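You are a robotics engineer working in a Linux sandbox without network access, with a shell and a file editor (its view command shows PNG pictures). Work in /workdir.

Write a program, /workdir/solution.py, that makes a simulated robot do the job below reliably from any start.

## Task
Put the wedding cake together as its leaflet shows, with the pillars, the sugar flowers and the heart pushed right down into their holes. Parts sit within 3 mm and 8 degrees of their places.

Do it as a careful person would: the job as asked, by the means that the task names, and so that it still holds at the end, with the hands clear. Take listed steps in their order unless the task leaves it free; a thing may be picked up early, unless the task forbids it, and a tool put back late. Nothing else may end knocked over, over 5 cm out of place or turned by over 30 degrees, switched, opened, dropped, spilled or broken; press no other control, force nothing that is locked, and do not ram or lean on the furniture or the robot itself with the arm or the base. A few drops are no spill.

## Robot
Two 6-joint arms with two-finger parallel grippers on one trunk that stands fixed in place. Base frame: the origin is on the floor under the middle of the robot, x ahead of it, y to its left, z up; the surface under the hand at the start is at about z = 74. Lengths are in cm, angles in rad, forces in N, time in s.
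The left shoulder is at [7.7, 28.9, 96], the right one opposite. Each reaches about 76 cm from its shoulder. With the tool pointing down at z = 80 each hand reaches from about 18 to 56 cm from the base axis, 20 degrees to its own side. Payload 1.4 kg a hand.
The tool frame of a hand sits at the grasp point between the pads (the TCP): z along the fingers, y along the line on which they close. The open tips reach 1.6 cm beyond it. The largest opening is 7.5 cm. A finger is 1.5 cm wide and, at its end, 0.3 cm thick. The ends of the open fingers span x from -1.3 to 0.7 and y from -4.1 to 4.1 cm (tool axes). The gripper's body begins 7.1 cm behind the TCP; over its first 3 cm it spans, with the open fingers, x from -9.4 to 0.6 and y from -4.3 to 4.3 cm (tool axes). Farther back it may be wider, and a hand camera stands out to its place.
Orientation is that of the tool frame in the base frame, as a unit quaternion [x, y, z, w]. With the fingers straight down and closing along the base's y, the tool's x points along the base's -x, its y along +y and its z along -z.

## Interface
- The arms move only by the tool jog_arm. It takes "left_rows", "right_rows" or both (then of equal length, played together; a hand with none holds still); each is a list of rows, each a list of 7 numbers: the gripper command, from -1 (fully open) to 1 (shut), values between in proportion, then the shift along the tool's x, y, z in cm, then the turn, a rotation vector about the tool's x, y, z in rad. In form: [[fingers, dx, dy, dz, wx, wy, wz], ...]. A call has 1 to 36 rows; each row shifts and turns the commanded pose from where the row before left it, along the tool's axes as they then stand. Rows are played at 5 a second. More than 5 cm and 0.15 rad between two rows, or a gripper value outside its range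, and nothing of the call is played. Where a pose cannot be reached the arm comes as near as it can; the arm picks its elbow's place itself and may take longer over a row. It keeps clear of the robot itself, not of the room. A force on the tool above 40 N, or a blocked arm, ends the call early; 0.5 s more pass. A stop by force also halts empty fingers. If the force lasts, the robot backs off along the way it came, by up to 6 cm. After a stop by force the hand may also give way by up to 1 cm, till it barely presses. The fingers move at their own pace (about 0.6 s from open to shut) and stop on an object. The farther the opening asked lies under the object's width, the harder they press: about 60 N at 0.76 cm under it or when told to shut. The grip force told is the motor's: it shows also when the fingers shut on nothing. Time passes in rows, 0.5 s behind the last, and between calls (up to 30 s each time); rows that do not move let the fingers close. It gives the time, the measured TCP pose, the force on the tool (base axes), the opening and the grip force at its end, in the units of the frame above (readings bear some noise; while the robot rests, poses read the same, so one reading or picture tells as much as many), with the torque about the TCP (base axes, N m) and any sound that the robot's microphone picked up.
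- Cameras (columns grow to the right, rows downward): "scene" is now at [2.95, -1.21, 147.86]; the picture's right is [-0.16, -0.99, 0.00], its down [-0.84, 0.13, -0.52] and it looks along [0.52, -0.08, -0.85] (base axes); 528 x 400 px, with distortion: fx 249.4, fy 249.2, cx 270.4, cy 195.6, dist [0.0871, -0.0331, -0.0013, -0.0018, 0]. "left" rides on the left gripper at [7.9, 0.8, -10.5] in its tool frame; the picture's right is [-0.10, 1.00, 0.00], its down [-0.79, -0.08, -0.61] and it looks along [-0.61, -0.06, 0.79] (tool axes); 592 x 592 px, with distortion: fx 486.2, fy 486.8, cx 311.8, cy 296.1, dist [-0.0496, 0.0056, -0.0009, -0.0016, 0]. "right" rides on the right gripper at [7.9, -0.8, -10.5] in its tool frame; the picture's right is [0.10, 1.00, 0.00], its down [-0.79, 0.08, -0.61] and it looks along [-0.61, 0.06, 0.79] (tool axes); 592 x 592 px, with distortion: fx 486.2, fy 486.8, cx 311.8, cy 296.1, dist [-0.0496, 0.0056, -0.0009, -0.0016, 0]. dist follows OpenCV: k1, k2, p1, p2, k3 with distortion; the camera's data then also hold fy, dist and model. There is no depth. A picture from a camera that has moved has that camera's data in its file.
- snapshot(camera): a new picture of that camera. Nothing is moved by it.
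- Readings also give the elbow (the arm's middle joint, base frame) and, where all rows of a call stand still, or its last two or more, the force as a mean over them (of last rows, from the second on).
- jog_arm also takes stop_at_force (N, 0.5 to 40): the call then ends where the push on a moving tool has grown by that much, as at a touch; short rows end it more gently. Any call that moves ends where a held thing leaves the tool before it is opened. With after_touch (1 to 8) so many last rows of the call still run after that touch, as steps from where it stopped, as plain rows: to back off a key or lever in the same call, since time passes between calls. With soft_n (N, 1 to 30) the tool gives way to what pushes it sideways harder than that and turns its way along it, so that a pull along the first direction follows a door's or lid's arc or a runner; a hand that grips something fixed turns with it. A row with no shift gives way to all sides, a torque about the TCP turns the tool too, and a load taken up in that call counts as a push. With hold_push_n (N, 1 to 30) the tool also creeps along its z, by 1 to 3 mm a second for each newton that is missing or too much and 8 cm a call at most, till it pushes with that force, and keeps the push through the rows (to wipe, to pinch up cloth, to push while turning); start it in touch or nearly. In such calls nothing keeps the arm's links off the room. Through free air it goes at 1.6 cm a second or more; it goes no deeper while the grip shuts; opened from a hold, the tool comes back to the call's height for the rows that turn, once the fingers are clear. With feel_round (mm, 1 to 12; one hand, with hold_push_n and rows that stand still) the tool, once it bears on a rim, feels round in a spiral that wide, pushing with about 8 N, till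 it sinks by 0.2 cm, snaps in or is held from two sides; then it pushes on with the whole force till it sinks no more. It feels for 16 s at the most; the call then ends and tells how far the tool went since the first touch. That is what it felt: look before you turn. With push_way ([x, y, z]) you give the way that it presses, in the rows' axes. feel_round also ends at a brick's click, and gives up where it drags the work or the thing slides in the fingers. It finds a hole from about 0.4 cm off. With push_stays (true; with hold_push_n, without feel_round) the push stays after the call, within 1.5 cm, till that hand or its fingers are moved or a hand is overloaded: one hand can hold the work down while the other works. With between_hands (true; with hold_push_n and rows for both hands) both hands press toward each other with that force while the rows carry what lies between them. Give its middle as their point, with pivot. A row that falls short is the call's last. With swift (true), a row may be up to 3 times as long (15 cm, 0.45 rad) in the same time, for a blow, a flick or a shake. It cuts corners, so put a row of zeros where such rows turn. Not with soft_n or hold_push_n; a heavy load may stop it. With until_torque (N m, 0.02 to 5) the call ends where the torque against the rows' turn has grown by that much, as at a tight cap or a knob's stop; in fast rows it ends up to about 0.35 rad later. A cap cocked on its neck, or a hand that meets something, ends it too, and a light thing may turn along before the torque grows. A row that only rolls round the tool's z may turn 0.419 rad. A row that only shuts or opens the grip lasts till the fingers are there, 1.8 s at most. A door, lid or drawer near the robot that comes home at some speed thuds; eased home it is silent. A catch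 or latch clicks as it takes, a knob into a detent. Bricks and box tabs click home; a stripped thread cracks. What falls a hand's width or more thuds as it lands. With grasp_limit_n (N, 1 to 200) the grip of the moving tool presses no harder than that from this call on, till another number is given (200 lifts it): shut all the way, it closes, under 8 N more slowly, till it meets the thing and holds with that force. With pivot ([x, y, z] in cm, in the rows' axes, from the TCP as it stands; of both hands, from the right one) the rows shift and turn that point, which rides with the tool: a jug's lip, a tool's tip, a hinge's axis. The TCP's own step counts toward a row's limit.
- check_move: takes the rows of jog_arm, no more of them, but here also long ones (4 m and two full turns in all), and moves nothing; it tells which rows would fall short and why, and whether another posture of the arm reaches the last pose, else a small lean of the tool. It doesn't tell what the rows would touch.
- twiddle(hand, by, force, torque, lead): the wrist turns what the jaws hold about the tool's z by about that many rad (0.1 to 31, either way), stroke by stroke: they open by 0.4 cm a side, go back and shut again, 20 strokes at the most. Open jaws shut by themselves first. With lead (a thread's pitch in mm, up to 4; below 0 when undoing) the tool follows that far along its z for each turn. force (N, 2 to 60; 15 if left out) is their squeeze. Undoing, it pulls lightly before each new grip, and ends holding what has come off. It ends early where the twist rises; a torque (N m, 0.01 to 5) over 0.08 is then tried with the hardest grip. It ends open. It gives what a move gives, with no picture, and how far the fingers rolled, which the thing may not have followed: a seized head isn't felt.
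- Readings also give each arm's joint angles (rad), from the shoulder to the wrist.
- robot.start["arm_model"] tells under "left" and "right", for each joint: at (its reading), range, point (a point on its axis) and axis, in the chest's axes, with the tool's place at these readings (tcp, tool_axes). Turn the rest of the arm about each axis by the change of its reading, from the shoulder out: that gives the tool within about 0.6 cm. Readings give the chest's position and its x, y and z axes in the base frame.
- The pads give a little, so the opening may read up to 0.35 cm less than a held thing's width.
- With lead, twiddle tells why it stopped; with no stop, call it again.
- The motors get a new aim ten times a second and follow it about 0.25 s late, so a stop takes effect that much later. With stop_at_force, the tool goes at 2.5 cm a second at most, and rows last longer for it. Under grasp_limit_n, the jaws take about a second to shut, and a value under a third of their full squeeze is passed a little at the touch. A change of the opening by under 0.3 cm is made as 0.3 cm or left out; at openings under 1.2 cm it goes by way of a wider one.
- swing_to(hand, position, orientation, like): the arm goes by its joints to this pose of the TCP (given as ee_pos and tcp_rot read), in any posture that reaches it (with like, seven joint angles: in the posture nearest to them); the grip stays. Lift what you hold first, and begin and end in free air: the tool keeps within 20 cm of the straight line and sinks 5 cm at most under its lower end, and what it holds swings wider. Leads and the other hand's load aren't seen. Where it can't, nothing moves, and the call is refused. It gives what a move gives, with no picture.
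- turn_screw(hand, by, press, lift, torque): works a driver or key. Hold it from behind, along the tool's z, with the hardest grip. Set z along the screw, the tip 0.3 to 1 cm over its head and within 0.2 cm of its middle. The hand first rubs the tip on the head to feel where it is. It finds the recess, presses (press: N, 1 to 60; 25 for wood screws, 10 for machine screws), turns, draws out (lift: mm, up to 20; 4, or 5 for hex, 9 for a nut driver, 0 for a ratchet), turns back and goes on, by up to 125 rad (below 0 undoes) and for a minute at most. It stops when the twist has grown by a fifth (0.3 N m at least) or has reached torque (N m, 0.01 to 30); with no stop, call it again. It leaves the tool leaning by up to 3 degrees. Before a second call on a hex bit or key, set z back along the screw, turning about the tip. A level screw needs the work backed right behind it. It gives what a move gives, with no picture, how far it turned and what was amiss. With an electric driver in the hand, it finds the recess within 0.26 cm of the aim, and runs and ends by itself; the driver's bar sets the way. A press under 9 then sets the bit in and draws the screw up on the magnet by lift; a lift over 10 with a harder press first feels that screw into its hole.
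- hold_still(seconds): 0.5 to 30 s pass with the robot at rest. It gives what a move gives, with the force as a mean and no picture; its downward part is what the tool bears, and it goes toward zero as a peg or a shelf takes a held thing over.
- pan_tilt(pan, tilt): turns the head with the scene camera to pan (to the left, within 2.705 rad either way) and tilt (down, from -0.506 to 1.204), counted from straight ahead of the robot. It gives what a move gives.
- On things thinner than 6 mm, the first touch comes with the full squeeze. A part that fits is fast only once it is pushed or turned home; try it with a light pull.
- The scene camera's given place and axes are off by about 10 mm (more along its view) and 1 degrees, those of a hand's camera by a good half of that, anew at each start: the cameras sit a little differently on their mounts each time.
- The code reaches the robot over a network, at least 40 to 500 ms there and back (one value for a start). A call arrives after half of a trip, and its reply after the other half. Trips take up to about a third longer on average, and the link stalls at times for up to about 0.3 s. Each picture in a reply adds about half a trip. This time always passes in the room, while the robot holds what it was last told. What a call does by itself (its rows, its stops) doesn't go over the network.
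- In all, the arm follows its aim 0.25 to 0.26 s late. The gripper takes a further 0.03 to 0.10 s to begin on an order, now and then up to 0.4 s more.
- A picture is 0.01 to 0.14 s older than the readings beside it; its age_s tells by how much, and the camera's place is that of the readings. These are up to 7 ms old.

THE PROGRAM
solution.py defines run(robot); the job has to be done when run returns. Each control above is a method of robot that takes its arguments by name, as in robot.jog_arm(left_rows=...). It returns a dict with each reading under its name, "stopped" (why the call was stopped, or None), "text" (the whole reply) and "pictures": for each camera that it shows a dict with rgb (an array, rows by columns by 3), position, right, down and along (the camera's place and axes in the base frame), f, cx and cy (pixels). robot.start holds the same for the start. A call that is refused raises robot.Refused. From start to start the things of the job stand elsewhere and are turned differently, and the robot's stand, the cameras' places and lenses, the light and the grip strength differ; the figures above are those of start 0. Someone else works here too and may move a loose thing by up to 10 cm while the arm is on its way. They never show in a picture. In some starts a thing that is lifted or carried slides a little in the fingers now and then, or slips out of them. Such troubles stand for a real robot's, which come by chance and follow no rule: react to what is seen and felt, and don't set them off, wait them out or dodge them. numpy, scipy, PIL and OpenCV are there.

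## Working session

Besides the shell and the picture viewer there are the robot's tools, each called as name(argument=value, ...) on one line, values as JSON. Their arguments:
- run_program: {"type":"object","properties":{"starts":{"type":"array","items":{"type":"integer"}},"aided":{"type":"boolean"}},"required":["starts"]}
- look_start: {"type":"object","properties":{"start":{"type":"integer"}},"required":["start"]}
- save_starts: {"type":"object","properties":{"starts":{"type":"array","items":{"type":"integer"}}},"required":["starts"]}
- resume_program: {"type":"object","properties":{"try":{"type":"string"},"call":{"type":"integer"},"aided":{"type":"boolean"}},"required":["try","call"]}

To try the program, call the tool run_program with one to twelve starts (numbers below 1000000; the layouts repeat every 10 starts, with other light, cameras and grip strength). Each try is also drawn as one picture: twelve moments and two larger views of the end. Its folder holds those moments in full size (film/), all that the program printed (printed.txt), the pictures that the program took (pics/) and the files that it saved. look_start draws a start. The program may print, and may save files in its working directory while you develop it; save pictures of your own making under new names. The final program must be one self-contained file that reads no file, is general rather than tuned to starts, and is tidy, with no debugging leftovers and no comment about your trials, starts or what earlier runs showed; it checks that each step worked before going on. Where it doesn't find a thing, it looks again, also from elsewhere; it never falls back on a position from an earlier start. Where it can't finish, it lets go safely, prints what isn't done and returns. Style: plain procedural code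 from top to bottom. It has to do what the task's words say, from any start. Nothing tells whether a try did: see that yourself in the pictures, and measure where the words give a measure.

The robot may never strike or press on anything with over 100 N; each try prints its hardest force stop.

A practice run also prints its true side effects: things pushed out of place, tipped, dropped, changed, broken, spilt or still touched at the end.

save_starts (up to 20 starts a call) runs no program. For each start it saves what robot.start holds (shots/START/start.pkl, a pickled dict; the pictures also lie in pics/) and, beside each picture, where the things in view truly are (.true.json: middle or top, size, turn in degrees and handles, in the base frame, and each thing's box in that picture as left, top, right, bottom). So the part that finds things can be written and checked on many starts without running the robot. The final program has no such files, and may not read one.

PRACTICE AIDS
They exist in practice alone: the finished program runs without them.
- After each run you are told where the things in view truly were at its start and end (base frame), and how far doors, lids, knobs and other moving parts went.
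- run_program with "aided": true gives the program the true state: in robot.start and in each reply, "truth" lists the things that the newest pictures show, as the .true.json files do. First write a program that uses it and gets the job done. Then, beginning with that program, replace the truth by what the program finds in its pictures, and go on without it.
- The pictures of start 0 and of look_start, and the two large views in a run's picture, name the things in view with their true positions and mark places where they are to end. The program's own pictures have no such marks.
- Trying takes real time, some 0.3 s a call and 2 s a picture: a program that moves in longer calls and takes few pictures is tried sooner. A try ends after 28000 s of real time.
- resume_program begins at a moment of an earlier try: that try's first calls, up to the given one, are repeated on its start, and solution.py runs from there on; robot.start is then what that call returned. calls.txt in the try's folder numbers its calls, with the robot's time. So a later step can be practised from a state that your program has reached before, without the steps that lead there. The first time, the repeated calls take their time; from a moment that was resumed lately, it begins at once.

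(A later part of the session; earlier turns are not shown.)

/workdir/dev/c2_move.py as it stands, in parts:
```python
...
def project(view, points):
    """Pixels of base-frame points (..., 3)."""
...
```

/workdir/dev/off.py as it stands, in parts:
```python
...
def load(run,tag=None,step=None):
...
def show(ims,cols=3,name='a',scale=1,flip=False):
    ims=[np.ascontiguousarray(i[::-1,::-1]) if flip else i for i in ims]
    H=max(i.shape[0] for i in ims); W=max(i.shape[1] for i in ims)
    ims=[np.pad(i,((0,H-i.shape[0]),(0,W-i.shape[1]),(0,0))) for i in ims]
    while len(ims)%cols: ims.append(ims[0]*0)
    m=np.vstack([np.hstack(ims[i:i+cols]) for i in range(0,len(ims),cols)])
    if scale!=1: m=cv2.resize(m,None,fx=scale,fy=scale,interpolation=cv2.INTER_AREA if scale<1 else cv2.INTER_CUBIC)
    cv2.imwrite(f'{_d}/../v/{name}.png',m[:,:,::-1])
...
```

```bash
cd /workdir; W=185 dev/st 065_start75 10 '' 30; W=185 dev/st 065_start75 11 '' 60; W=185 dev/st 065_start75 12 '' 12
```

```text
=== CHECKPOINT 10 call 533 t 953.90 cpu 58.85
  inspect right (rose [20.59 -45.30 74.13] [.00 .00 1.00] 0.00 0.69) was [20.66 -45.42 77.35] 
  plan 5.19 1 right1 t 971.90
  last look [-.13 -.05 .02] 0.55 1.00
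  last look [.19 -.04 -.03] 0.55 1.00
  at grip [-.07 .04 .12] [-.20 .50 -.50]
  lifted gap 2.74 35.40 lean -0.70 pinch [-.33 .00 1.05] 
  lay down (rose [24.54 -7.87 74.23] [.16 -.92 .36] -1.40 0.00) score 3.79 tilt 65.00 n 24 [.14 -.00 -.00]
  inspect right (rose [23.52 -8.55 75.23] [.17 -.98 .04] 0.00 0.72) was [25.08 -10.94 75.45] 
  plan 3.05 0 right t 1019.50
  last look [.17 -.03 .01] 0.78 1.00
  last look [.07 -.03 .00] 0.77 1.00
  at grip [.01 -.37 1.09] [-7.20 -4.00 27.80]
  not reached
  inspect right (rose [23.54 -8.60 75.46] [.10 -.99 -.04] 0.00 0.68) was [24.34 -11.91 75.38] 
  plan 4.70 1 left1 t 1052.60
  last look [.04 -.13 .09] 0.69 1.00
  last look [-.05 -.10 .09] 0.67 1.00
  at grip [.10 .18 -.16] [.80 -2.20 -.30]
  lifted gap 2.74 35.20 lean 1.75 pinch [-.35 -.00 .88] 
  lay down (rose [31.74 30.38 74.23] [.16 .92 .36] 1.40 0.00) score 4.32 tilt 65.00 n 36 [.23 -.09 .24]
  inspect left (rose [31.96 30.55 75.38] [.10 .99 .00] 0.00 0.72) was [32.28 33.46 75.45] 
  plan 3.20 0 left t 1114.20
  last look [-.06 .18 -.04] 0.79 1.00
  last look [.06 .04 .00] 0.79 1.00
  at grip [-.09 .14 .30] [-.90 -1.10 2.00]
  lifted gap 2.74 35.00 lean 0.87 pinch [-.21 -.00 1.29] 
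  over (1.80 9.63) t 1144.40
!! jog_arm 1151.00 None ['right hand out of reach, approached as far as the arm can: row 18 (row 18: the arm would meet the other arm; short by 1.5 cm and 0.105 rad)']
   aim 0 miss [.04 -.23 .22] twist [.03 -.00 .00] doubt 0.03 
=== CHECKPOINT 11 call 652 t 1177.80 cpu 74.86
  inspect right (rose [39.49 -59.60 75.52] [-.44 .90 -.03] 0.00 0.71) was [38.11 -56.66 75.35] 
  plan 5.07 1 right1 t 1200.10
  last look [.03 -.14 .07] 0.75 1.00
  last look [.13 .10 -.02] 0.73 1.00
  at grip [.02 .01 .05] [-1.00 -.50 -.80]
  lifted gap 2.74 35.40 lean -1.57 pinch [-.24 -.00 1.07] 
  lay down (rose [36.36 13.06 74.23] [.93 -.00 .36] -0.00 0.00) score 3.56 tilt 65.00 n 15 [.10 .63 1.18]
  inspect left (rose [36.38 13.05 74.25] [.93 -.00 .36] -0.00 -0.07) was [39.48 13.06 75.45] 
  FIND AGAIN rose [39.48 13.06 75.45] 1
  candidates ((rose [43.60 11.98 75.09] 0.43))
  inspect left (rose [43.87 11.65 78.40] [-.04 .00 -1.00] 0.00 0.47) was [43.60 11.99 75.09] 
  plan 2.83 1 right1 t 1292.40
  last look [-.05 -.09 .01] 0.50 1.00
  last look [-.05 -.02 .01] 0.53 1.00
  at grip [.07 .18 .35] [-2.40 -4.80 -.20]
  lifted gap 2.63 35.40 lean 2.79 pinch [-.41 .00 1.50] 
  lay down (rose [47.52 22.35 74.23] [.47 .81 .36] 1.05 0.00) score 1.26 tilt 110.00 n 25 [.50 .53 .27]
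  inspect left (rose [47.91 22.60 76.46] [.47 .81 .36] 1.05 0.04) was [49.08 25.06 75.45] 
  FIND AGAIN rose [49.08 25.06 75.45] 1
  candidates ((rose [50.81 27.81 75.21] 0.54))
  inspect left (rose [50.77 30.02 77.85] [-.04 -.63 -.78] 0.00 0.57) was [50.82 27.81 75.21] 
  plan 3.97 1 left1 t 1388.90
  last look [-.02 -.02 .01] 0.57 1.00
  last look [-.01 -.01 .00] 0.56 1.00
  at grip [.01 -.01 .10] [1.90 -.80 .80]
  lifted gap 2.74 35.90 lean 2.27 pinch [-.18 .00 1.06] 
  lay down (rose [30.72 36.16 74.23] [.47 -.81 .36] -1.05 0.00) score 2.97 tilt 80.00 n 38 [-.17 -.09 -.10]
  inspect left (rose [30.53 35.80 75.48] [.49 -.87 -.03] 0.00 0.73) was [32.28 33.46 75.45] 
  plan 2.68 0 left t 1429.00
  last look [.01 -.12 .03] 0.79 1.00
  last look [.04 -.05 .02] 0.79 1.00
  at grip [.02 -.09 -.08] [-.50 -.20 -.20]
  lifted gap 2.74 34.70 lean 1.40 pinch [-.05 .00 .96] 
  over (1.29 -100.37) t 1451.60
   aim 0 miss [-.01 -.45 .16] twist [.04 .03 -.00] doubt 0.04 
   aim 1 miss [.00 .10 .00] twist [-.02 -.03 .00] doubt 0.07 
   aim 2 miss [.01 .01 .00] twist [-.01 -.01 .00] doubt 0.09 
  probe [-.06 .01 -1.46] [.10 .70 -1.50] 
  push [-.14 -.09 .33] [-2.10 1.00 1.90] 2.74 
  push [-.14 -.29 .23] [-1.40 2.30 3.50] 2.74 
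  push [-.12 -.57 -.77] [-.80 1.50 5.10] 2.74 
  TRY 0 [-.12 -.57 -3.17] IN 2.74 t 1484.30
  SITS [.10 -.01 .08] 
RESULT 11 rose True
=== CHECKPOINT 12 call 804 t 1488.40 cpu 99.30
  back off left -0.33 [.66 1.65 2.31 3.04 3.44 3.75]
  inspect right (rose [25.03 -36.96 74.00] [.00 .00 1.00] 0.00 -0.00) was [25.03 -36.96 77.35] 
  FIND AGAIN rose [25.03 -36.96 77.35] 1
  candidates ()
  candidates ()
  FIND AGAIN rose None 1
  candidates ()
  FIND AGAIN rose None 1
  candidates ()
  inspect right (rose [51.27 -6.47 75.21] [.00 .00 1.00] 0.00 -0.05) was [51.26 -6.47 78.57] 
  FIND AGAIN rose [51.26 -6.47 78.57] 1
```

```bash
cd /workdir; grep -E 'found|inspect|CHECKPOINT|!!|back off' runs/065_start75/log.txt | grep -v 'found (\(pillar\|collar\)' | head -50 | cut -c1-150; dev/o <<'E'
V=load('065_start75',None,[7,8,9,10,11,12])
P=np.array([25.03,-36.96,77.3]); ims=[]
for v in V:
    if v.arm is None: continue
    p=project(v,P); d=(P-v.pos)@v.rot[:,2]
    if 5<d<55 and 20<p[0]<570 and 20<p[1]<400:
        x,y=map(int,p); im=np.pad(v.rgb,((110,110),(110,110),(0,0)))[y:y+220,x:x+220].copy()
        cv2.circle(im,(110,110),5,(0,255,0),1); cv2.putText(im,'%d %s'%(v.step,v.tag),(3,15),0,.5,(255,255,0),1); ims.append(im)
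print(len(ims)); show(ims[:30],6,scale=.9)
E
```

```text
  found (top tier [30.80 12.98 73.96] [.00 .00 1.00] 0.00 0.90)
  found (heart [39.31 -35.38 75.57] [.00 .00 1.00] 0.00 0.81)
  found (rose [39.58 -59.67 75.33] [-.44 .90 .00] 0.00 0.78)
  found (middle tier [59.05 17.56 73.97] [.00 .00 1.00] 0.00 0.74)
  found (large rose [20.93 -8.07 74.62] [-.29 -.90 .33] 0.00 0.73)
  found (rosebud [26.35 -49.14 74.00] [.00 .00 1.00] 0.00 0.72)
  found (rose [44.64 -38.01 73.98] [.00 .00 1.00] 0.00 0.66)
  found (rosebud [31.21 -15.47 73.95] [.00 .00 1.00] 0.00 0.66)
  found (rose [33.88 -35.35 74.79] [.00 .00 1.00] 0.00 0.65)
  found (rose [23.30 -22.18 74.01] [.00 .00 1.00] 0.00 0.65)
  found (rose [20.66 -45.42 74.00] [.00 .00 1.00] 0.00 0.65)
  found (rosebud [45.17 -32.83 73.99] [.00 .00 1.00] 0.00 0.64)
  found (rose [25.03 -36.96 74.00] [.00 .00 1.00] 0.00 0.54)
=== CHECKPOINT 0 call 130 t 214.20 cpu 16.70
  inspect left (large rose [20.96 -8.44 74.38] [-.34 -.84 .43] 0.00 0.71) was [19.81 -11.52 75.88] 
  inspect left (large rose [35.61 33.58 74.29] [.88 .14 .46] 0.00 0.72) was [39.48 33.46 76.00] 
=== CHECKPOINT 1 call 188 t 335.10 cpu 27.08
  inspect right (pillar [28.00 24.04 74.52] [.00 .00 1.00] 0.00 0.61) was [27.60 24.00 82.50] 
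=== CHECKPOINT 2 call 223 t 400.60 cpu 30.50
  inspect left (pillar [39.46 23.93 74.55] [.00 .00 1.00] 0.00 0.81) was [39.77 23.86 82.49] 
=== CHECKPOINT 3 call 264 t 467.20 cpu 33.31
  inspect left (pillar [33.54 23.97 74.54] [.00 .00 1.00] 0.00 0.78) was [33.73 23.96 82.49] 
=== CHECKPOINT 4 call 299 t 530.80 cpu 36.12
  inspect left (collar [46.46 39.56 74.05] [.00 .00 1.00] 0.00 0.74) was [46.67 39.69 74.77] 
=== CHECKPOINT 5 call 335 t 598.60 cpu 38.84
  inspect left (collar [30.55 45.17 74.12] [.00 .00 1.00] 0.00 0.72) was [30.65 45.30 74.80] 
=== CHECKPOINT 6 call 371 t 668.00 cpu 40.98
  back off right 0.34 [1.16 2.07 2.94 3.82 4.72 5.63]
  inspect left (collar [22.72 8.25 74.06] [.00 .00 1.00] 0.00 0.79) was [22.85 8.27 74.79] 
=== CHECKPOINT 7 call 412 t 739.50 cpu 44.08
  back off left 0.03 [.69 1.46 2.29 3.13 3.69 4.04]
  inspect right (rose [44.68 -37.87 74.07] [.00 .00 1.00] 0.00 0.58) was [44.64 -38.01 77.33] 
=== CHECKPOINT 8 call 451 t 805.50 cpu 49.85
  inspect right (rose [33.70 -35.29 74.92] [.00 .00 1.00] 0.00 0.62) was [33.88 -35.35 78.14] 
=== CHECKPOINT 9 call 489 t 866.80 cpu 53.28
  back off right 1.47 [1.81 2.44 3.24 4.12 5.04 5.98]
  inspect right (rose [23.30 -22.30 74.09] [.00 .00 1.00] 0.00 0.68) was [23.30 -22.18 77.36] 
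!! jog_arm 907.40 None ['heard: thud']
!! hold_still 908.50 None ['heard: thud']
!! jog_arm 938.20 None ['right hand out of reach, approached as far as the arm can: row 1 (row 1: the arm would meet the other arm; short by 2.1 cm an
  back off right 0.35 [.56 .92 1.57 2.28 3.06 3.40]
=== CHECKPOINT 10 call 533 t 953.90 cpu 58.85
  inspect right (rose [20.59 -45.30 74.13] [.00 .00 1.00] 0.00 0.69) was [20.66 -45.42 77.35] 
  inspect right (rose [23.52 -8.55 75.23] [.17 -.98 .04] 0.00 0.72) was [25.08 -10.94 75.45] 
  inspect right (rose [23.54 -8.60 75.46] [.10 -.99 -.04] 0.00 0.68) was [24.34 -11.91 75.38] 
  inspect left (rose [31.96 30.55 75.38] [.10 .99 .00] 0.00 0.72) was [32.28 33.46 75.45] 
!! jog_arm 1151.00 None ['right hand out of reach, approached as far as the arm can: row 18 (row 18: the arm would meet the other arm; short by 1.5 cm
=== CHECKPOINT 11 call 652 t 1177.80 cpu 74.86
  inspect right (rose [39.49 -59.60 75.52] [-.44 .90 -.03] 0.00 0.71) was [38.11 -56.66 75.35] 
  inspect left (rose [36.38 13.05 74.25] [.93 -.00 .36] -0.00 -0.07) was [39.48 13.06 75.45] 
10
```

View /workdir/v/a.png

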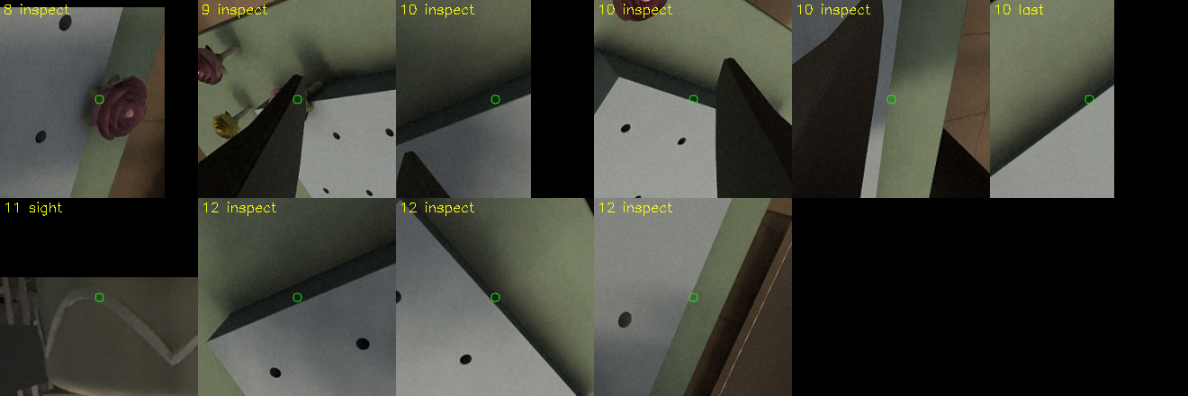

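```bash
cd /workdir; W=185 dev/st 065_start75 9 '' 12; grep -n -B6 -A3 ' 907\.' runs/065_start75/calls.txt | cut -c1-150; dev/o <<'E'
V=load('065_start75','inspect last lifted',[8,9])
P=np.array([25.03,-36.96,77.3]); ims=[]
for v in V[:3]+V[6:]:
    im=v.rgb.copy(); p=project(v,P); cv2.circle(im,tuple(map(int,p)),8,(0,255,0),2); cv2.putText(im,'%d %s'%(v.step,v.tag),(3,25),0,.9,(255,255,0),2); ims.append(im)
    print(v.step,v.tag,v.tool_pos,v.tool_rot[:,2],v.tool_rot[:,0])
show(ims[:9],3,scale=.65)
E
```

```text
=== CHECKPOINT 9 call 489 t 866.80 cpu 53.28
  back off right 1.47 [1.81 2.44 3.24 4.12 5.04 5.98]
  inspect right (rose [23.30 -22.30 74.09] [.00 .00 1.00] 0.00 0.68) was [23.30 -22.18 77.36] 
  plan 2.36 0 right t 888.50
  last look [.06 .17 .18] 0.78 1.00
  last look [.09 .02 -.02] 0.73 1.00
  at grip [.05 .02 -.01] [-1.40 .00 -.20]
!! jog_arm 907.40 None ['heard: thud']
!! hold_still 908.50 None ['heard: thud']
  lifted gap 2.66 34.80 lean 0.52 pinch [-.14 .00 1.00] 
  over (1.63 -10.37) t 918.80
   aim 0 miss [-.25 .09 .15] twist [.00 .02 -.00] doubt 0.03 
502-502 899.0 s snapshot
503-503 901.3 s jog_arm
504-504 901.4 s snapshot
505-505 903.5 s jog_arm
506-506 904.7 s jog_arm
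507-507 906.0 s jog_arm
508:508 907.4 s jog_arm
509-509 908.5 s hold_still
510-510 910.5 s jog_arm
511-511 910.6 s snapshot
8 inspect [ 35.11 -30.97  86.24] [-0.06 -0.45 -0.89] [-0.95  0.31 -0.09]
8 inspect [ 32.4  -39.01  85.55] [ 0.09  0.43 -0.9 ] [-0.97  0.24  0.01]
8 inspect [ 38.17 -36.06  86.01] [-0.34  0.01 -0.94] [-0.05 -1.    0.01]
9 inspect [ 26.7  -23.94  85.32] [-0.48  0.3  -0.82] [-0.65 -0.76  0.11]
9 inspect [ 22.24 -18.11  86.98] [-0.13 -0.47 -0.87] [-0.88  0.46 -0.11]
9 inspect [ 28.47 -23.34  85.76] [-0.45  0.25 -0.86] [0.36 0.93 0.08]
9 last [ 24.51 -25.14  82.42] [-0.17  0.47 -0.87] [ 0.3  -0.81 -0.5 ]
9 last [ 23.92 -23.71  80.39] [-0.17  0.47 -0.87] [ 0.3  -0.81 -0.5 ]
9 lifted [ 23.85 -22.69  80.58] [-0.17  0.48 -0.86] [ 0.29 -0.81 -0.51]
```

View /workdir/v/a.png

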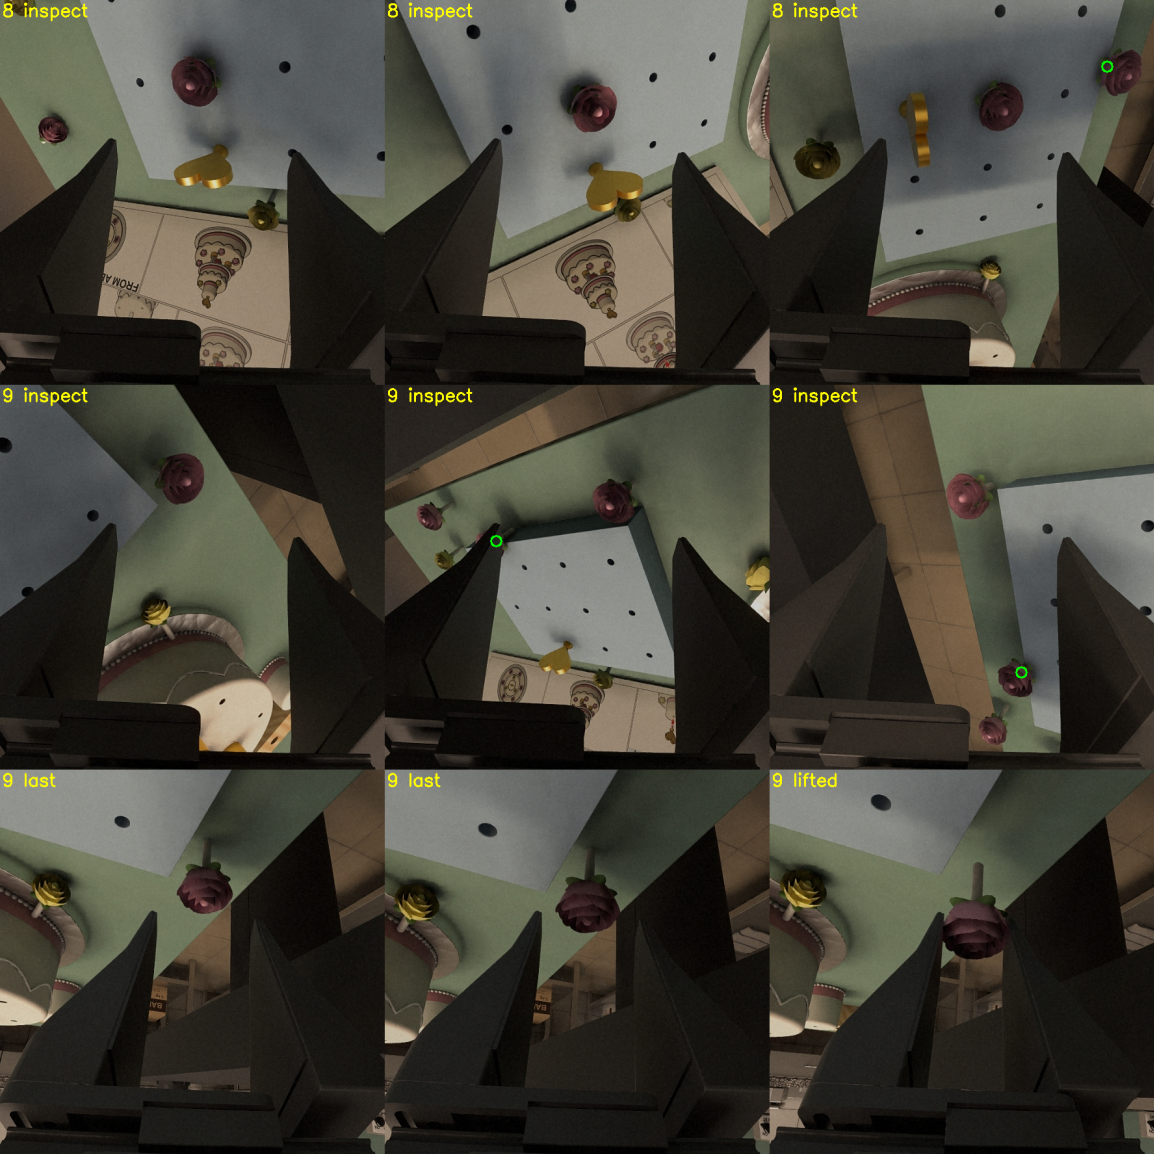

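```bash
cd /workdir; ls -d runs/*start[0-9]5 runs/*start5 2>/dev/null | tr '\n' ' '; ls shots | tr '\n' ' '; echo; for d in $(ls -d runs/04[4-9]*start[0-9]5 runs/05*start[0-9]5); do echo $d; grep -E 'found \(rose ' $d/log.txt | grep -E '\[2[3-7]\.[0-9]* -3[5-8]' | cut -c1-120; grep -E 'inspect.*rose \[2[3-7]\.[0-9]* -3[5-8]' $d/log.txt | cut -c1-190; grep -c thud $d/log.txt; done; python3 - <<'E'
import json,glob
for f in sorted(glob.glob('/workdir/shots/5/pics/*scene*.true.json')+glob.glob('/workdir/shots/15/pics/*scene*.true.json')):
    d=json.load(open(f)); d=d if isinstance(d,list) else d.get('things',d)
    for t in d:
        if 'rose' in t['name'] or 'holder' in t['name'] or 'heart' in t['name']: print({k:t[k] for k in t if k not in('box',)})
    break
E
```

```text
runs/030_start15 runs/031_start15 runs/045_start45 runs/047_start55 runs/048_start55 runs/049_start55 runs/051_start55 runs/052_start65 runs/055_start55 runs/056_start55 runs/058_start55 runs/060_start55 runs/062_start55 runs/063_start55 runs/064_start55 runs/065_start75 0 1 10 11 12 13 14 15 16 17 18 19 2 3 4 5 6 7 8 9 
runs/045_start45
  found (rose [25.05 -36.98 74.07] [.00 .00 1.00] 0.00 0.54)
  inspect right (rose [25.05 -36.98 74.07] [.00 .00 1.00] 0.00 -0.00) was [25.05 -36.98 77.42] (T [12.29 -8.78 5.73] tilt 0 yaw -29.00)
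4
runs/047_start55
  found (rose [24.99 -36.90 74.00] [.00 .00 1.00] 0.00 0.58)
0
runs/048_start55
0
runs/049_start55
0
runs/051_start55
0
runs/052_start65
  found (rose [25.22 -36.86 74.03] [.00 .00 1.00] 0.00 0.55)
  inspect right (rose [24.64 -37.00 74.17] [.00 .00 1.00] 0.00 0.44) was [25.22 -36.86 77.38] (T [.61 .04 .63] tilt 3 yaw 131.00)
0
runs/055_start55
0
runs/056_start55
0
runs/058_start55
0
{'name': 'sugar rose', 'centre': [23.5, -22.2, 76.2], 'size': [2.8, 2.7, 4.4], 'yaw': 71.0, 'tilt': 0, 'foot_top_z': [74.0, 78.4]}
{'name': 'sugar rose', 'centre': [21.0, -45.2, 76.2], 'size': [2.8, 2.7, 4.4], 'yaw': 115.0, 'tilt': 0, 'foot_top_z': [74.0, 78.4]}
{'name': 'sugar rose', 'centre': [25.1, -36.7, 77.0], 'size': [2.8, 2.7, 4.4], 'yaw': 132.0, 'tilt': 3, 'foot_top_z': [74.7, 79.3]}
{'name': 'sugar rose', 'centre': [39.1, -57.3, 75.3], 'size': [2.8, 2.7, 4.4], 'yaw': 33.0, 'tilt': 87, 'foot_top_z': [73.4, 77.2]}
{'name': 'sugar rose', 'centre': [34.0, -35.1, 77.0], 'size': [2.8, 2.7, 4.4], 'yaw': 150.0, 'tilt': 0, 'foot_top_z': [74.8, 79.2]}
{'name': 'sugar rose', 'centre': [44.7, -37.7, 76.2], 'size': [2.8, 2.7, 4.4], 'yaw': -124.0, 'tilt': 1, 'foot_top_z': [74.0, 78.5]}
{'name': 'sugar rosebud', 'centre': [31.9, -13.7, 75.4], 'size': [2.4, 2.3, 4.1], 'yaw': 132.0, 'tilt': 99, 'foot_top_z': [73.6, 77.2]}
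```

```bash
cd /workdir; for d in runs/045_start45 runs/047_start55 runs/052_start65; do echo $d; grep -E -A1 'inspect.*\(rose |thud' $d/log.txt | grep -E 'inspect|thud|plan' | head -18 | cut -c1-110; done; cat dev/c55_see.py
```

```text
runs/045_start45
  inspect right (rose [44.41 -37.85 74.09] [.00 .00 1.00] 0.00 0.63) was [44.67 -37.95 77.35] (T [.23 -.01 -.0
  plan 3.94 0 right t 1009.00
  inspect right (rose [33.66 -35.24 74.91] [.00 .00 1.00] 0.00 0.62) was [33.81 -35.37 78.18] (T [.28 -.03 -.1
  plan 3.89 0 right t 1085.80
  inspect right (rose [23.17 -22.37 74.09] [.00 .00 1.00] 0.00 0.68) was [23.33 -22.36 77.35] (T [.27 .01 -.09
  plan 2.78 0 right t 1152.30
!! jog_arm 1171.80 None ['heard: thud']
  inspect right (rose [20.58 -45.38 74.14] [.00 .00 1.00] 0.00 0.69) was [20.74 -45.44 77.35] (T [.36 .02 -.14
  plan 5.19 1 right1 t 1248.20
  inspect right (rose [24.49 -14.50 75.31] [.16 -.99 .01] 0.00 0.67) was [24.84 -16.96 75.45] (T [.20 .12 -.03
  plan 3.02 0 right t 1301.20
!! jog_arm 1378.10 None ['heard: thud, thud']
!! jog_arm 1382.50 None ['heard: thud, thud, thud']
  inspect right (rose [39.75 -59.60 74.87] [-.46 .88 .14] 0.00 -0.13) was [38.22 -56.66 75.35] (T [2.69 -1.19 
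!! jog_arm 1541.50 None ['heard: thud']
  inspect right (rose [25.05 -36.98 74.07] [.00 .00 1.00] 0.00 -0.00) was [25.05 -36.98 77.42] (T [12.29 -8.78
runs/047_start55
runs/052_start65
  inspect right (rose [44.67 -37.95 74.09] [.00 .00 1.00] 0.00 0.65) was [44.82 -37.94 77.34] (T [.18 -.01 -.0
  plan 3.94 0 right t 812.90
  inspect right (rose [33.74 -35.36 74.89] [.00 .00 1.00] 0.00 0.66) was [33.92 -35.32 78.14] (T [.40 -.01 -.0
  plan 3.85 0 right t 879.00
  inspect right (rose [23.34 -22.40 74.07] [.00 .00 1.00] 0.00 0.70) was [23.34 -22.32 77.37] (T [.30 -.06 -.0
  plan 2.53 0 right t 949.00
  inspect right (rose [20.81 -45.29 74.07] [.00 .00 1.00] 0.00 0.66) was [20.86 -45.31 77.36] (T [.33 -.18 -.0
  plan 5.19 1 right1 t 1026.60
  inspect right (rose [24.59 -14.24 74.38] [.10 -.95 .28] 0.00 0.71) was [25.04 -17.06 75.45] (T [.13 -.02 .00
  plan 3.18 0 right t 1074.70
  inspect right (rose [39.82 -59.61 75.46] [-.44 .90 -.01] 0.00 0.71) was [38.37 -56.48 75.32] (T [.39 .07 -.1
  plan 5.07 1 right1 t 1142.80
  inspect left (rose [37.17 13.07 74.77] [.93 -.00 .36] -0.00 -0.15) was [39.44 12.94 75.45] (T [3.93 -1.44 .6
  inspect right (rose [24.64 -37.00 74.17] [.00 .00 1.00] 0.00 0.44) was [25.22 -36.86 77.38] (T [.61 .04 .63]
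  plan 4.62 1 right1 t 1239.10
  inspect right (rose [24.05 -14.92 75.31] [.44 -.90 -.00] 0.00 0.71) was [25.04 -17.06 75.45] (T [.13 .04 -.0
  plan 2.79 0 right t 1287.10
  inspect left (rose [43.29 11.76 78.43] [-.00 .01 -1.00] 0.00 0.56) was [43.11 11.99 75.07] (T [-.14 -.15 -.0


# ---------------------------------------------------------------- seeing the parts

# Each colour as log(red / green) and log(blue / green), counted from the table's own.
PALETTE = np.array([(GREEN, 0, 0), (BLUE, 0, 0.2), (LEAF, -0.13, -0.45), (WHITE, 0.13, 0.04), (WHITE, 0.21, -0.01),
                    (WOOD, 0.28, -0.15), (WOOD, 0.38, -0.28), (YELLOW, 0.11, -0.3), (YELLOW, 0.25, -0.55),
                    (YELLOW, 0.5, -0.9), (PINK, 0.47, 0.12), (PINK, 0.68, 0.28), (RED, 1.2, 0.15)], np.float32)


def own_hand(view):
    """Where the hand hides the camera's picture."""
    mask = np.zeros(view.rgb.shape[:2], np.uint8)
    finger = np.array([(x, view.gap / 2 + y, z + 0.3) for z, r, xs in FINGER
                       for x in (xs[0] - r, xs[-1] + r) for y in (0, 2 * r)])
    palm = np.array([(x, y, z) for x in (-9.4, 0.6) for y in (-7, 0, 7) for z in (-9, -6.4)])
    for points in (finger, finger * [1, -1, 1], palm):
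        cv2.fillConvexPoly(mask, cv2.convexHull(np.int32(project(view, view.tool_pos + points @ view.tool_rot.T))), 1)
    return cv2.dilate(mask, np.ones((5, 5), np.uint8)) > 0


def table_colour(views, cake):
    points = np.vstack([ring(radius, np.arange(90, 225, 3.0)) for radius in (13.5, 15, 16.5)]) + [*cake[:2], TABLE_Z]
    values = np.vstack([sample(view, points[None], view.rgb * ~own_hand(view)[..., None])[0] for view in views])
    return np.median(np.log(values[values.min(1) > 20] + 4), axis=0)


def colours(view):
    """Each pixel's colour; 0 where the hand is in the way."""
    if view.colours is None:
        logs = np.log(cv2.GaussianBlur(view.rgb, (0, 0), 0.7) + np.float32(4)) - np.float32(view.arm.table_colour)
        red, green, blue = logs[..., :1], logs[..., 1:2], logs[..., 2:]
        unlike = (red - green - PALETTE[:, 1]) ** 2 + (blue - green - PALETTE[:, 2]) ** 2
        unlike[(red[..., 0] > 0.42) | (view.rgb[..., 0] > 248), :3] = 9
        view.colours = PALETTE[unlike.argmin(-1), 0].astype(np.uint16)
        view.colours[logs.max(-1) < -1.8] = DARK
        view.colours[own_hand(view)] = 0
    return view.colours


def match(view, thing, reach=0.0):
    """Slide the thing's drawn outline over the picture: the shift across the line of sight, quality and share seen."""
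    middle, frame = middle_of(thing), frame_of(thing)
    depth = (middle - view.pos) @ view.rot[:, 2]
    centre = project(view, middle)
    if depth < 6 or np.abs(centre - 296).max() > 300:
        return np.zeros(3), 0.0, 0.0
    scale = min(1.0, 4.0 * depth / view.matrix[0, 0] * (2 + 7 / thing.kind.spot[1]))
    per_cm = scale * view.matrix[0, 0] / depth
    pieces = [(colour, thing.foot + points @ frame.T) for colour, points in thing.kind.looks]
    pieces.sort(key=lambda piece: -norm(piece[1].mean(0) - view.pos))
    outlines = [scale * project(view, points) for _, points in pieces]
    rim, slack = int((0.3 + 0.12 * thing.kind.spot[1]) * per_cm) + 1, int(reach * per_cm)
    corner = np.vstack(outlines).min(0) - rim - 1
    size = np.int32(np.minimum(np.vstack(outlines).max(0) - corner + rim + 2, 500))
    drawn = np.zeros(size[::-1], np.uint8)
    for number, outline in enumerate(outlines, 1):
        cv2.fillConvexPoly(drawn, cv2.convexHull(np.int32(8 * (outline - corner))), number, shift=3)
    seen = cv2.warpAffine(colours(view), np.column_stack([scale * np.eye(2), slack - corner]),
                          tuple(size + 2 * slack), flags=cv2.INTER_NEAREST)
    score, shown, whole = 0, 0, 1e-6
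    for number, (colour, _) in enumerate(pieces, 1):
        inside = (drawn == number).astype(np.float32)
        around = cv2.dilate(inside, cv2.getStructuringElement(cv2.MORPH_ELLIPSE, (2 * rim + 1,) * 2))
        around *= drawn == 0 if (drawn[around > inside] == 0).any() else drawn != number
        if inside.any() and around.any():
            pattern = np.float32((inside / inside.sum() - around / around.sum()) * np.sqrt(inside.sum()))
            signs = np.float32(np.select([seen & colour > 0, (seen == 0) | (seen == LEAF)], [1, 0], -1))
            score += cv2.matchTemplate(signs, pattern, cv2.TM_CCORR) if slack else np.array([[(signs * pattern).sum()]])
            shown += (np.abs(pattern) * (seen[slack:slack + size[1], slack:slack + size[0]] > 0)).sum()
            whole += np.abs(pattern).sum()
    if shown < 0.3 * whole:
        return np.zeros(3), 0.0, 0.0
    steps = np.moveaxis(np.mgrid[-slack:slack + 1, -slack:slack + 1][::-1], 0, -1)
    score = score / shown - 0.06 * (norm(steps) / max(slack, 1)) ** 2
    best = np.unravel_index(score.argmax(), score.shape)
    weight = np.maximum(score - score[best] + 0.04, 0) * (norm(steps - steps[best]) < 0.3 * per_cm)
    ray = unit(straighten(view, centre + (steps * weight[..., None]).sum((0, 1)) / weight.sum() / scale)[0] @ view.rot.T)
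    return view.pos + ray * ((middle - view.pos) @ ray) - middle, float(score[best]), float(shown / whole)


def support_at(world, point):
    """The height of what lies under a point."""
    solids = solids_of(world, [thing for thing in world.things if thing.seated and thing.kind in TIERS])
    return max([TABLE_Z] + [solid[-1] for solid in solids if solid[-1] < point[2]
                            and distance_to([solid], point * [1, 1, 0] + (solid[-1] - 0.1) * UP) < 0])


def resting_height(world, thing):
    """Where the thing's middle is if it rests on what is under it, or stands in its holder."""
    kind, support = thing.kind, support_at(world, middle_of(thing) + 0.5 * UP)
    if thing.axis[2] > 0.95:
        sunk = {PILLAR.name: 2.9, COLLAR.name: 0, TOP_TIER.name: 0, MIDDLE_TIER.name: 0}.get(kind.name, kind.depth)
        return support + kind.middle - sunk * (support > 76.5)
    points = np.vstack([points for _, points in kind.looks]) - kind.middle * UP
    return support - (points @ frame_of(thing)[2]).min()


def centre_on(world, thing, views, reach, trust):
    """Shift the thing to where the views show it. `trust` is how much its resting height counts against a view."""
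    shifts, qualities, shares = map(np.array, zip(*[match(view, thing, reach) for view in views]))
    weights = shares ** 2 * np.maximum(qualities, 0) ** 3
    rise = resting_height(world, thing) - middle_of(thing)[2]
    rays = unit([middle_of(thing) - view.pos for view in views])
    across = np.eye(3) - rays[:, :, None] * rays[:, None, :]
    level = np.outer(UP, UP) * trust * (weights.max() + 1e-3) / (1 + (rise / 0.8) ** 4)
    move = np.zeros(3)
    for _ in range(3):
        fair = weights / (1 + (norm(apply(across, shifts - move)) / 0.5) ** 2)
        move = np.linalg.solve((fair[:, None, None] * across).sum(0) + level + 1e-3 * np.eye(3), fair @ shifts + level @ UP * rise)
    thing.foot = thing.foot + move
    doubts = np.minimum(norm(apply(across, shifts - move)) ** 2, 1) * 0.3
    weights = shares ** 2 * np.maximum(qualities, 0.25)
    thing.quality = weights @ (qualities - doubts) / (weights.sum() + 0.1)
    return shares > 0


def posed(thing, axis, yaw):
    """The thing turned about its middle."""
    return make_thing(thing.kind, middle_of(thing) - thing.kind.middle * unit(axis), axis, yaw)


def agreement(thing, views, shifts):
    """How well the thing fits the views as it is, each view with its own small error."""
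    fits = np.array([match(view, make_thing(thing.kind, thing.foot + shift, thing.axis, thing.yaw))[1:]
                     for view, shift in zip(views, shifts)])
    weights = fits[:, 1] ** 2 * (np.maximum(fits[:, 0], 0) + 0.2)
    return weights @ fits[:, 0] / (weights.sum() + 0.15)


def stem_axis(flower, views):
    """The axis with which a fallen flower's stem best covers a pale streak beside its head in all the views."""
    tilts, headings = (a.ravel() for a in np.meshgrid(np.radians(np.arange(57, 181, 3.0)), np.radians(np.arange(0, 360, 4.0))))
    axes, total = leaning(headings, np.pi - tilts)[:, :, 2], 0
    for view in views:
        middle = middle_of(flower) + match(view, flower, 0.5)[0]
        ray = unit(middle - view.pos)
        points = middle + axes[:, None] * (np.array([-0.6, 0.1, 0.4, 0.7, 1.0, 1.3, 1.6]) - flower.kind.middle)[:, None]
        side = 0.55 * unit(np.cross(axes, ray))[:, None]
        pale = cv2.GaussianBlur(np.float32(colours(view) & (WHITE | WOOD) > 0), (0, 0), 2.0)
        streak = sample(view, points, pale) - np.maximum(sample(view, points + side, pale), sample(view, points - side, pale))
        hidden = (axes @ ray < 0)[:, None] & (norm(np.cross(points - middle, ray)) < flower.kind.spot[1])
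        total += np.where(hidden, 0.2, np.maximum(streak, 0)) @ [-1, 1, 1, 1, 1, 1, 1]
    return unit(np.maximum(total - 0.93 * total.max(), 0) * (axes @ axes[total.argmax()] > 0.95) @ axes + 1e-6 * axes[total.argmax()])


def turn_to_fit(thing, views):
    """The fallen or standing part turned to the direction in which it best fits the views."""
    if thing.kind in FLOWERS:
        return thing if thing.axis[2] > 0.9 else posed(thing, stem_axis(thing, views), 0.0)
    standing = thing.axis[2] > 0.9
    if standing and thing.kind is not HEART:
        return thing
    for turns in (HEADINGS[:18 if standing else 36:2], (0, -0.2, 0.2), (0, -0.1, 0.1), (0, -0.05, 0.05)):
        shifts = [match(view, thing, 0.5)[0] for view in views]
        thing = max((posed(thing, turn(2, angle) @ thing.axis, thing.yaw + angle) for angle in turns),
                    key=lambda trial: agreement(trial, views, shifts))
    return thing


def fit_thing(world, rough, views, reach):
    """The pose, near this one, in which the part best fits the views."""
    kind, best = rough.kind, rough
    views = [view for view, shown in zip(views, centre_on(world, rough, views, reach, 0.05)) if shown]
    if rough.quality < 0.08:
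        return rough
    views = sorted(views, key=lambda view: -np.prod(match(view, rough, 0.6)[1:]))[:5]
    ray, rough.quality = middle_of(rough) - views[0].pos, 0.0
    for axis, doubt in ((UP, 0.0), *kind.fallen):
        thing = posed(rough, axis, 0.0)
        rise = resting_height(world, thing) - middle_of(thing)[2]
        if abs(rise) > 2.6:
            continue
        thing.foot += ray * rise / ray[2]
        centre_on(world, thing, views, 0.9, 2.0)
        for _ in range(2 if kind in FLOWERS and axis[2] < 0.9 else 1):
            thing = turn_to_fit(thing, views)
            centre_on(world, thing, views, 0.6, 2.0)
        thing.quality -= doubt
        best = max(best, thing, key=lambda thing: thing.quality)
    return best


def top_view(views, grid, z, colour):
    """The share of the views that show this colour at each grid point on the level z."""
    hits, count = 0, 0.6
    for view in views:
        points = grid + z * UP
        pixels = np.float32(project(view, points))
        seen = cv2.remap(colours(view), pixels[..., 0], pixels[..., 1], cv2.INTER_NEAREST)
        weight = (seen > 0) * np.maximum(unit(view.pos - points)[..., 2], 0) ** 2
        hits, count = hits + weight * (seen & colour > 0), count + weight
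    return np.float32(hits / count)


def grid_around(x, y, length, width):
    """Points 0.4 apart; rows run along x and columns along y."""
    xs, ys = np.meshgrid(np.arange(x - length, x + length, 0.4), np.arange(y - width, y + width, 0.4), indexing="ij")
    return np.stack([xs, ys, 0 * xs], -1)


def stands_out(picture, length, width, rounding, rim, yaw=0.0):
    """How much more of the picture lies in a rounded box than in a rim around it, at each grid point."""
    half = 0.4 * np.ceil((np.hypot(length, width) + rounding + rim) / 0.4)
    beside = distance_to([(0, 0, yaw, length, width, rounding, 999)], grid_around(0, 0, half + 0.2, half + 0.2) + [0.2, 0.2, 200])
    inside, around = beside < 0, (beside > 0.3) & (beside < rim)
    return cv2.filter2D(picture, -1, np.float32(inside / inside.sum() - around / around.sum()), borderType=cv2.BORDER_CONSTANT)


def find_box(picture, grid, length, width, yaws):
    """The x, y and yaw of the box with these half sides that stands out best in a top view."""
    scores = np.array([stands_out(picture, length, width, 0, 2.5, yaw) for yaw in yaws])
    best, row, column = np.unravel_index(scores.argmax(), scores.shape)
    return (*grid[row, column, :2], yaws[best])


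def find_fixtures(world, views):
    """The flower block, the pillar rack and the leaflet, which leans back from its foot."""
    grid = grid_around(*world.cake[:2], 25, 62)
    for name, colour, length, width, top in (("block", BLUE, 8.5, 10.5, 77.2), ("rack", WOOD, 9.0, 3.0, 77.4)):
        picture = np.minimum(top_view(views, grid, TABLE_Z, colour), top_view(views, grid, top, colour))
        world.fixtures[name] = [(*find_box(picture, grid, length, width, np.arange(-1.56, 1.57, 0.06)), length, width, 0, top)]
    paper = top_view(views, grid, TABLE_Z, WHITE | WOOD) - top_view(views, grid, TABLE_Z, GREEN | BLUE)
    paper[norm(grid[..., :2] - world.cake[:2]) < 13] = -0.5
    x, y, yaw = find_box(paper[50:-8], grid[50:], 3.0, 21.0, np.arange(-0.36, 0.37, 0.04))
    world.fixtures["leaflet"] = [(x + (back + 7) * np.cos(yaw), y + (back + 7) * np.sin(yaw), yaw, 10, 22.3, 0, top)
                                 for back, top in ((0, 77), (1.4, 80), (2.9, 84), (4.8, 89), (7.3, 95), (10, 102))]
    world.fixtures["unknown"] = [(45, 0, 0, 30, 70, 0, 87)]


def overlap(a, b):
    """Whether two things would take the same room."""
    reach = [thing.kind.spot[1] for thing in (a, b)]
    offset = middle_of(a) - middle_of(b)
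    return norm(offset[:2]) < 0.75 * sum(reach) and abs(offset[2]) < 1.5 + sum(reach)


def missing(world, kind):
    return kind.count - sum(thing.kind is kind for thing in world.things)


def find_parts(world, views, grid, on_cake=(), least=0.3):
    """Add the missing parts that the views show within the grid, on the table and at these levels on the cake."""
    if not views:
        return
    fixtures = solids_of(world, [thing for thing in world.things if thing.seated])
    on_table = cv2.blur(top_view(views, grid, TABLE_Z, GREEN | BLUE), (25, 25)) > 0.12
    found = []
    for kind in KINDS:
        if not missing(world, kind):
            continue
        colour, radius, levels = kind.spot
        levels += () if colour & WHITE else on_cake
        scores = np.array([stands_out(top_view(views, grid, z, colour), 0, 0, radius, 1 + radius / 4)
                           * (norm(grid[..., :2] - world.cake[:2]) < 10 if z in on_cake else on_table)
                           * (distance_to(fixtures, grid + z * UP) > 0) for z in levels])
        guesses = []
        if kind is PILLAR:
            x, y, yaw = world.fixtures["rack"][0][:3]
            guesses = [np.array([x + slot * np.cos(yaw), y + slot * np.sin(yaw), levels[-1]]) for slot in (-6, 0, 6)]
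        while len(guesses) < missing(world, kind) + 3 + 4 * (colour & YELLOW > 0) and scores.max() > 0.12:
            level, row, column = np.unravel_index(scores.argmax(), scores.shape)
            scores[:, norm(grid - grid[row, column]) < 1.6 * radius + 0.3] = 0
            guesses.append(grid[row, column] + levels[level] * UP)
        for middle in guesses:
            thing = make_thing(kind, middle - kind.middle * UP)
            if not any(overlap(thing, other) for other in world.things):
                found.append(fit_thing(world, thing, views, 1.2))
    for thing in sorted(found, key=lambda thing: -thing.quality):
        others = world.things + world.refuted * int(thing.quality < 0.3)
        if thing.quality > least and missing(world, thing.kind) and not any(overlap(thing, other) for other in others):
            world.things.append(thing)
    say('  candidates', [(t.kind.name, middle_of(t), float(t.quality)) for t in found if t.quality > .2 and not any(t is o for o in world.things)])  #D
```

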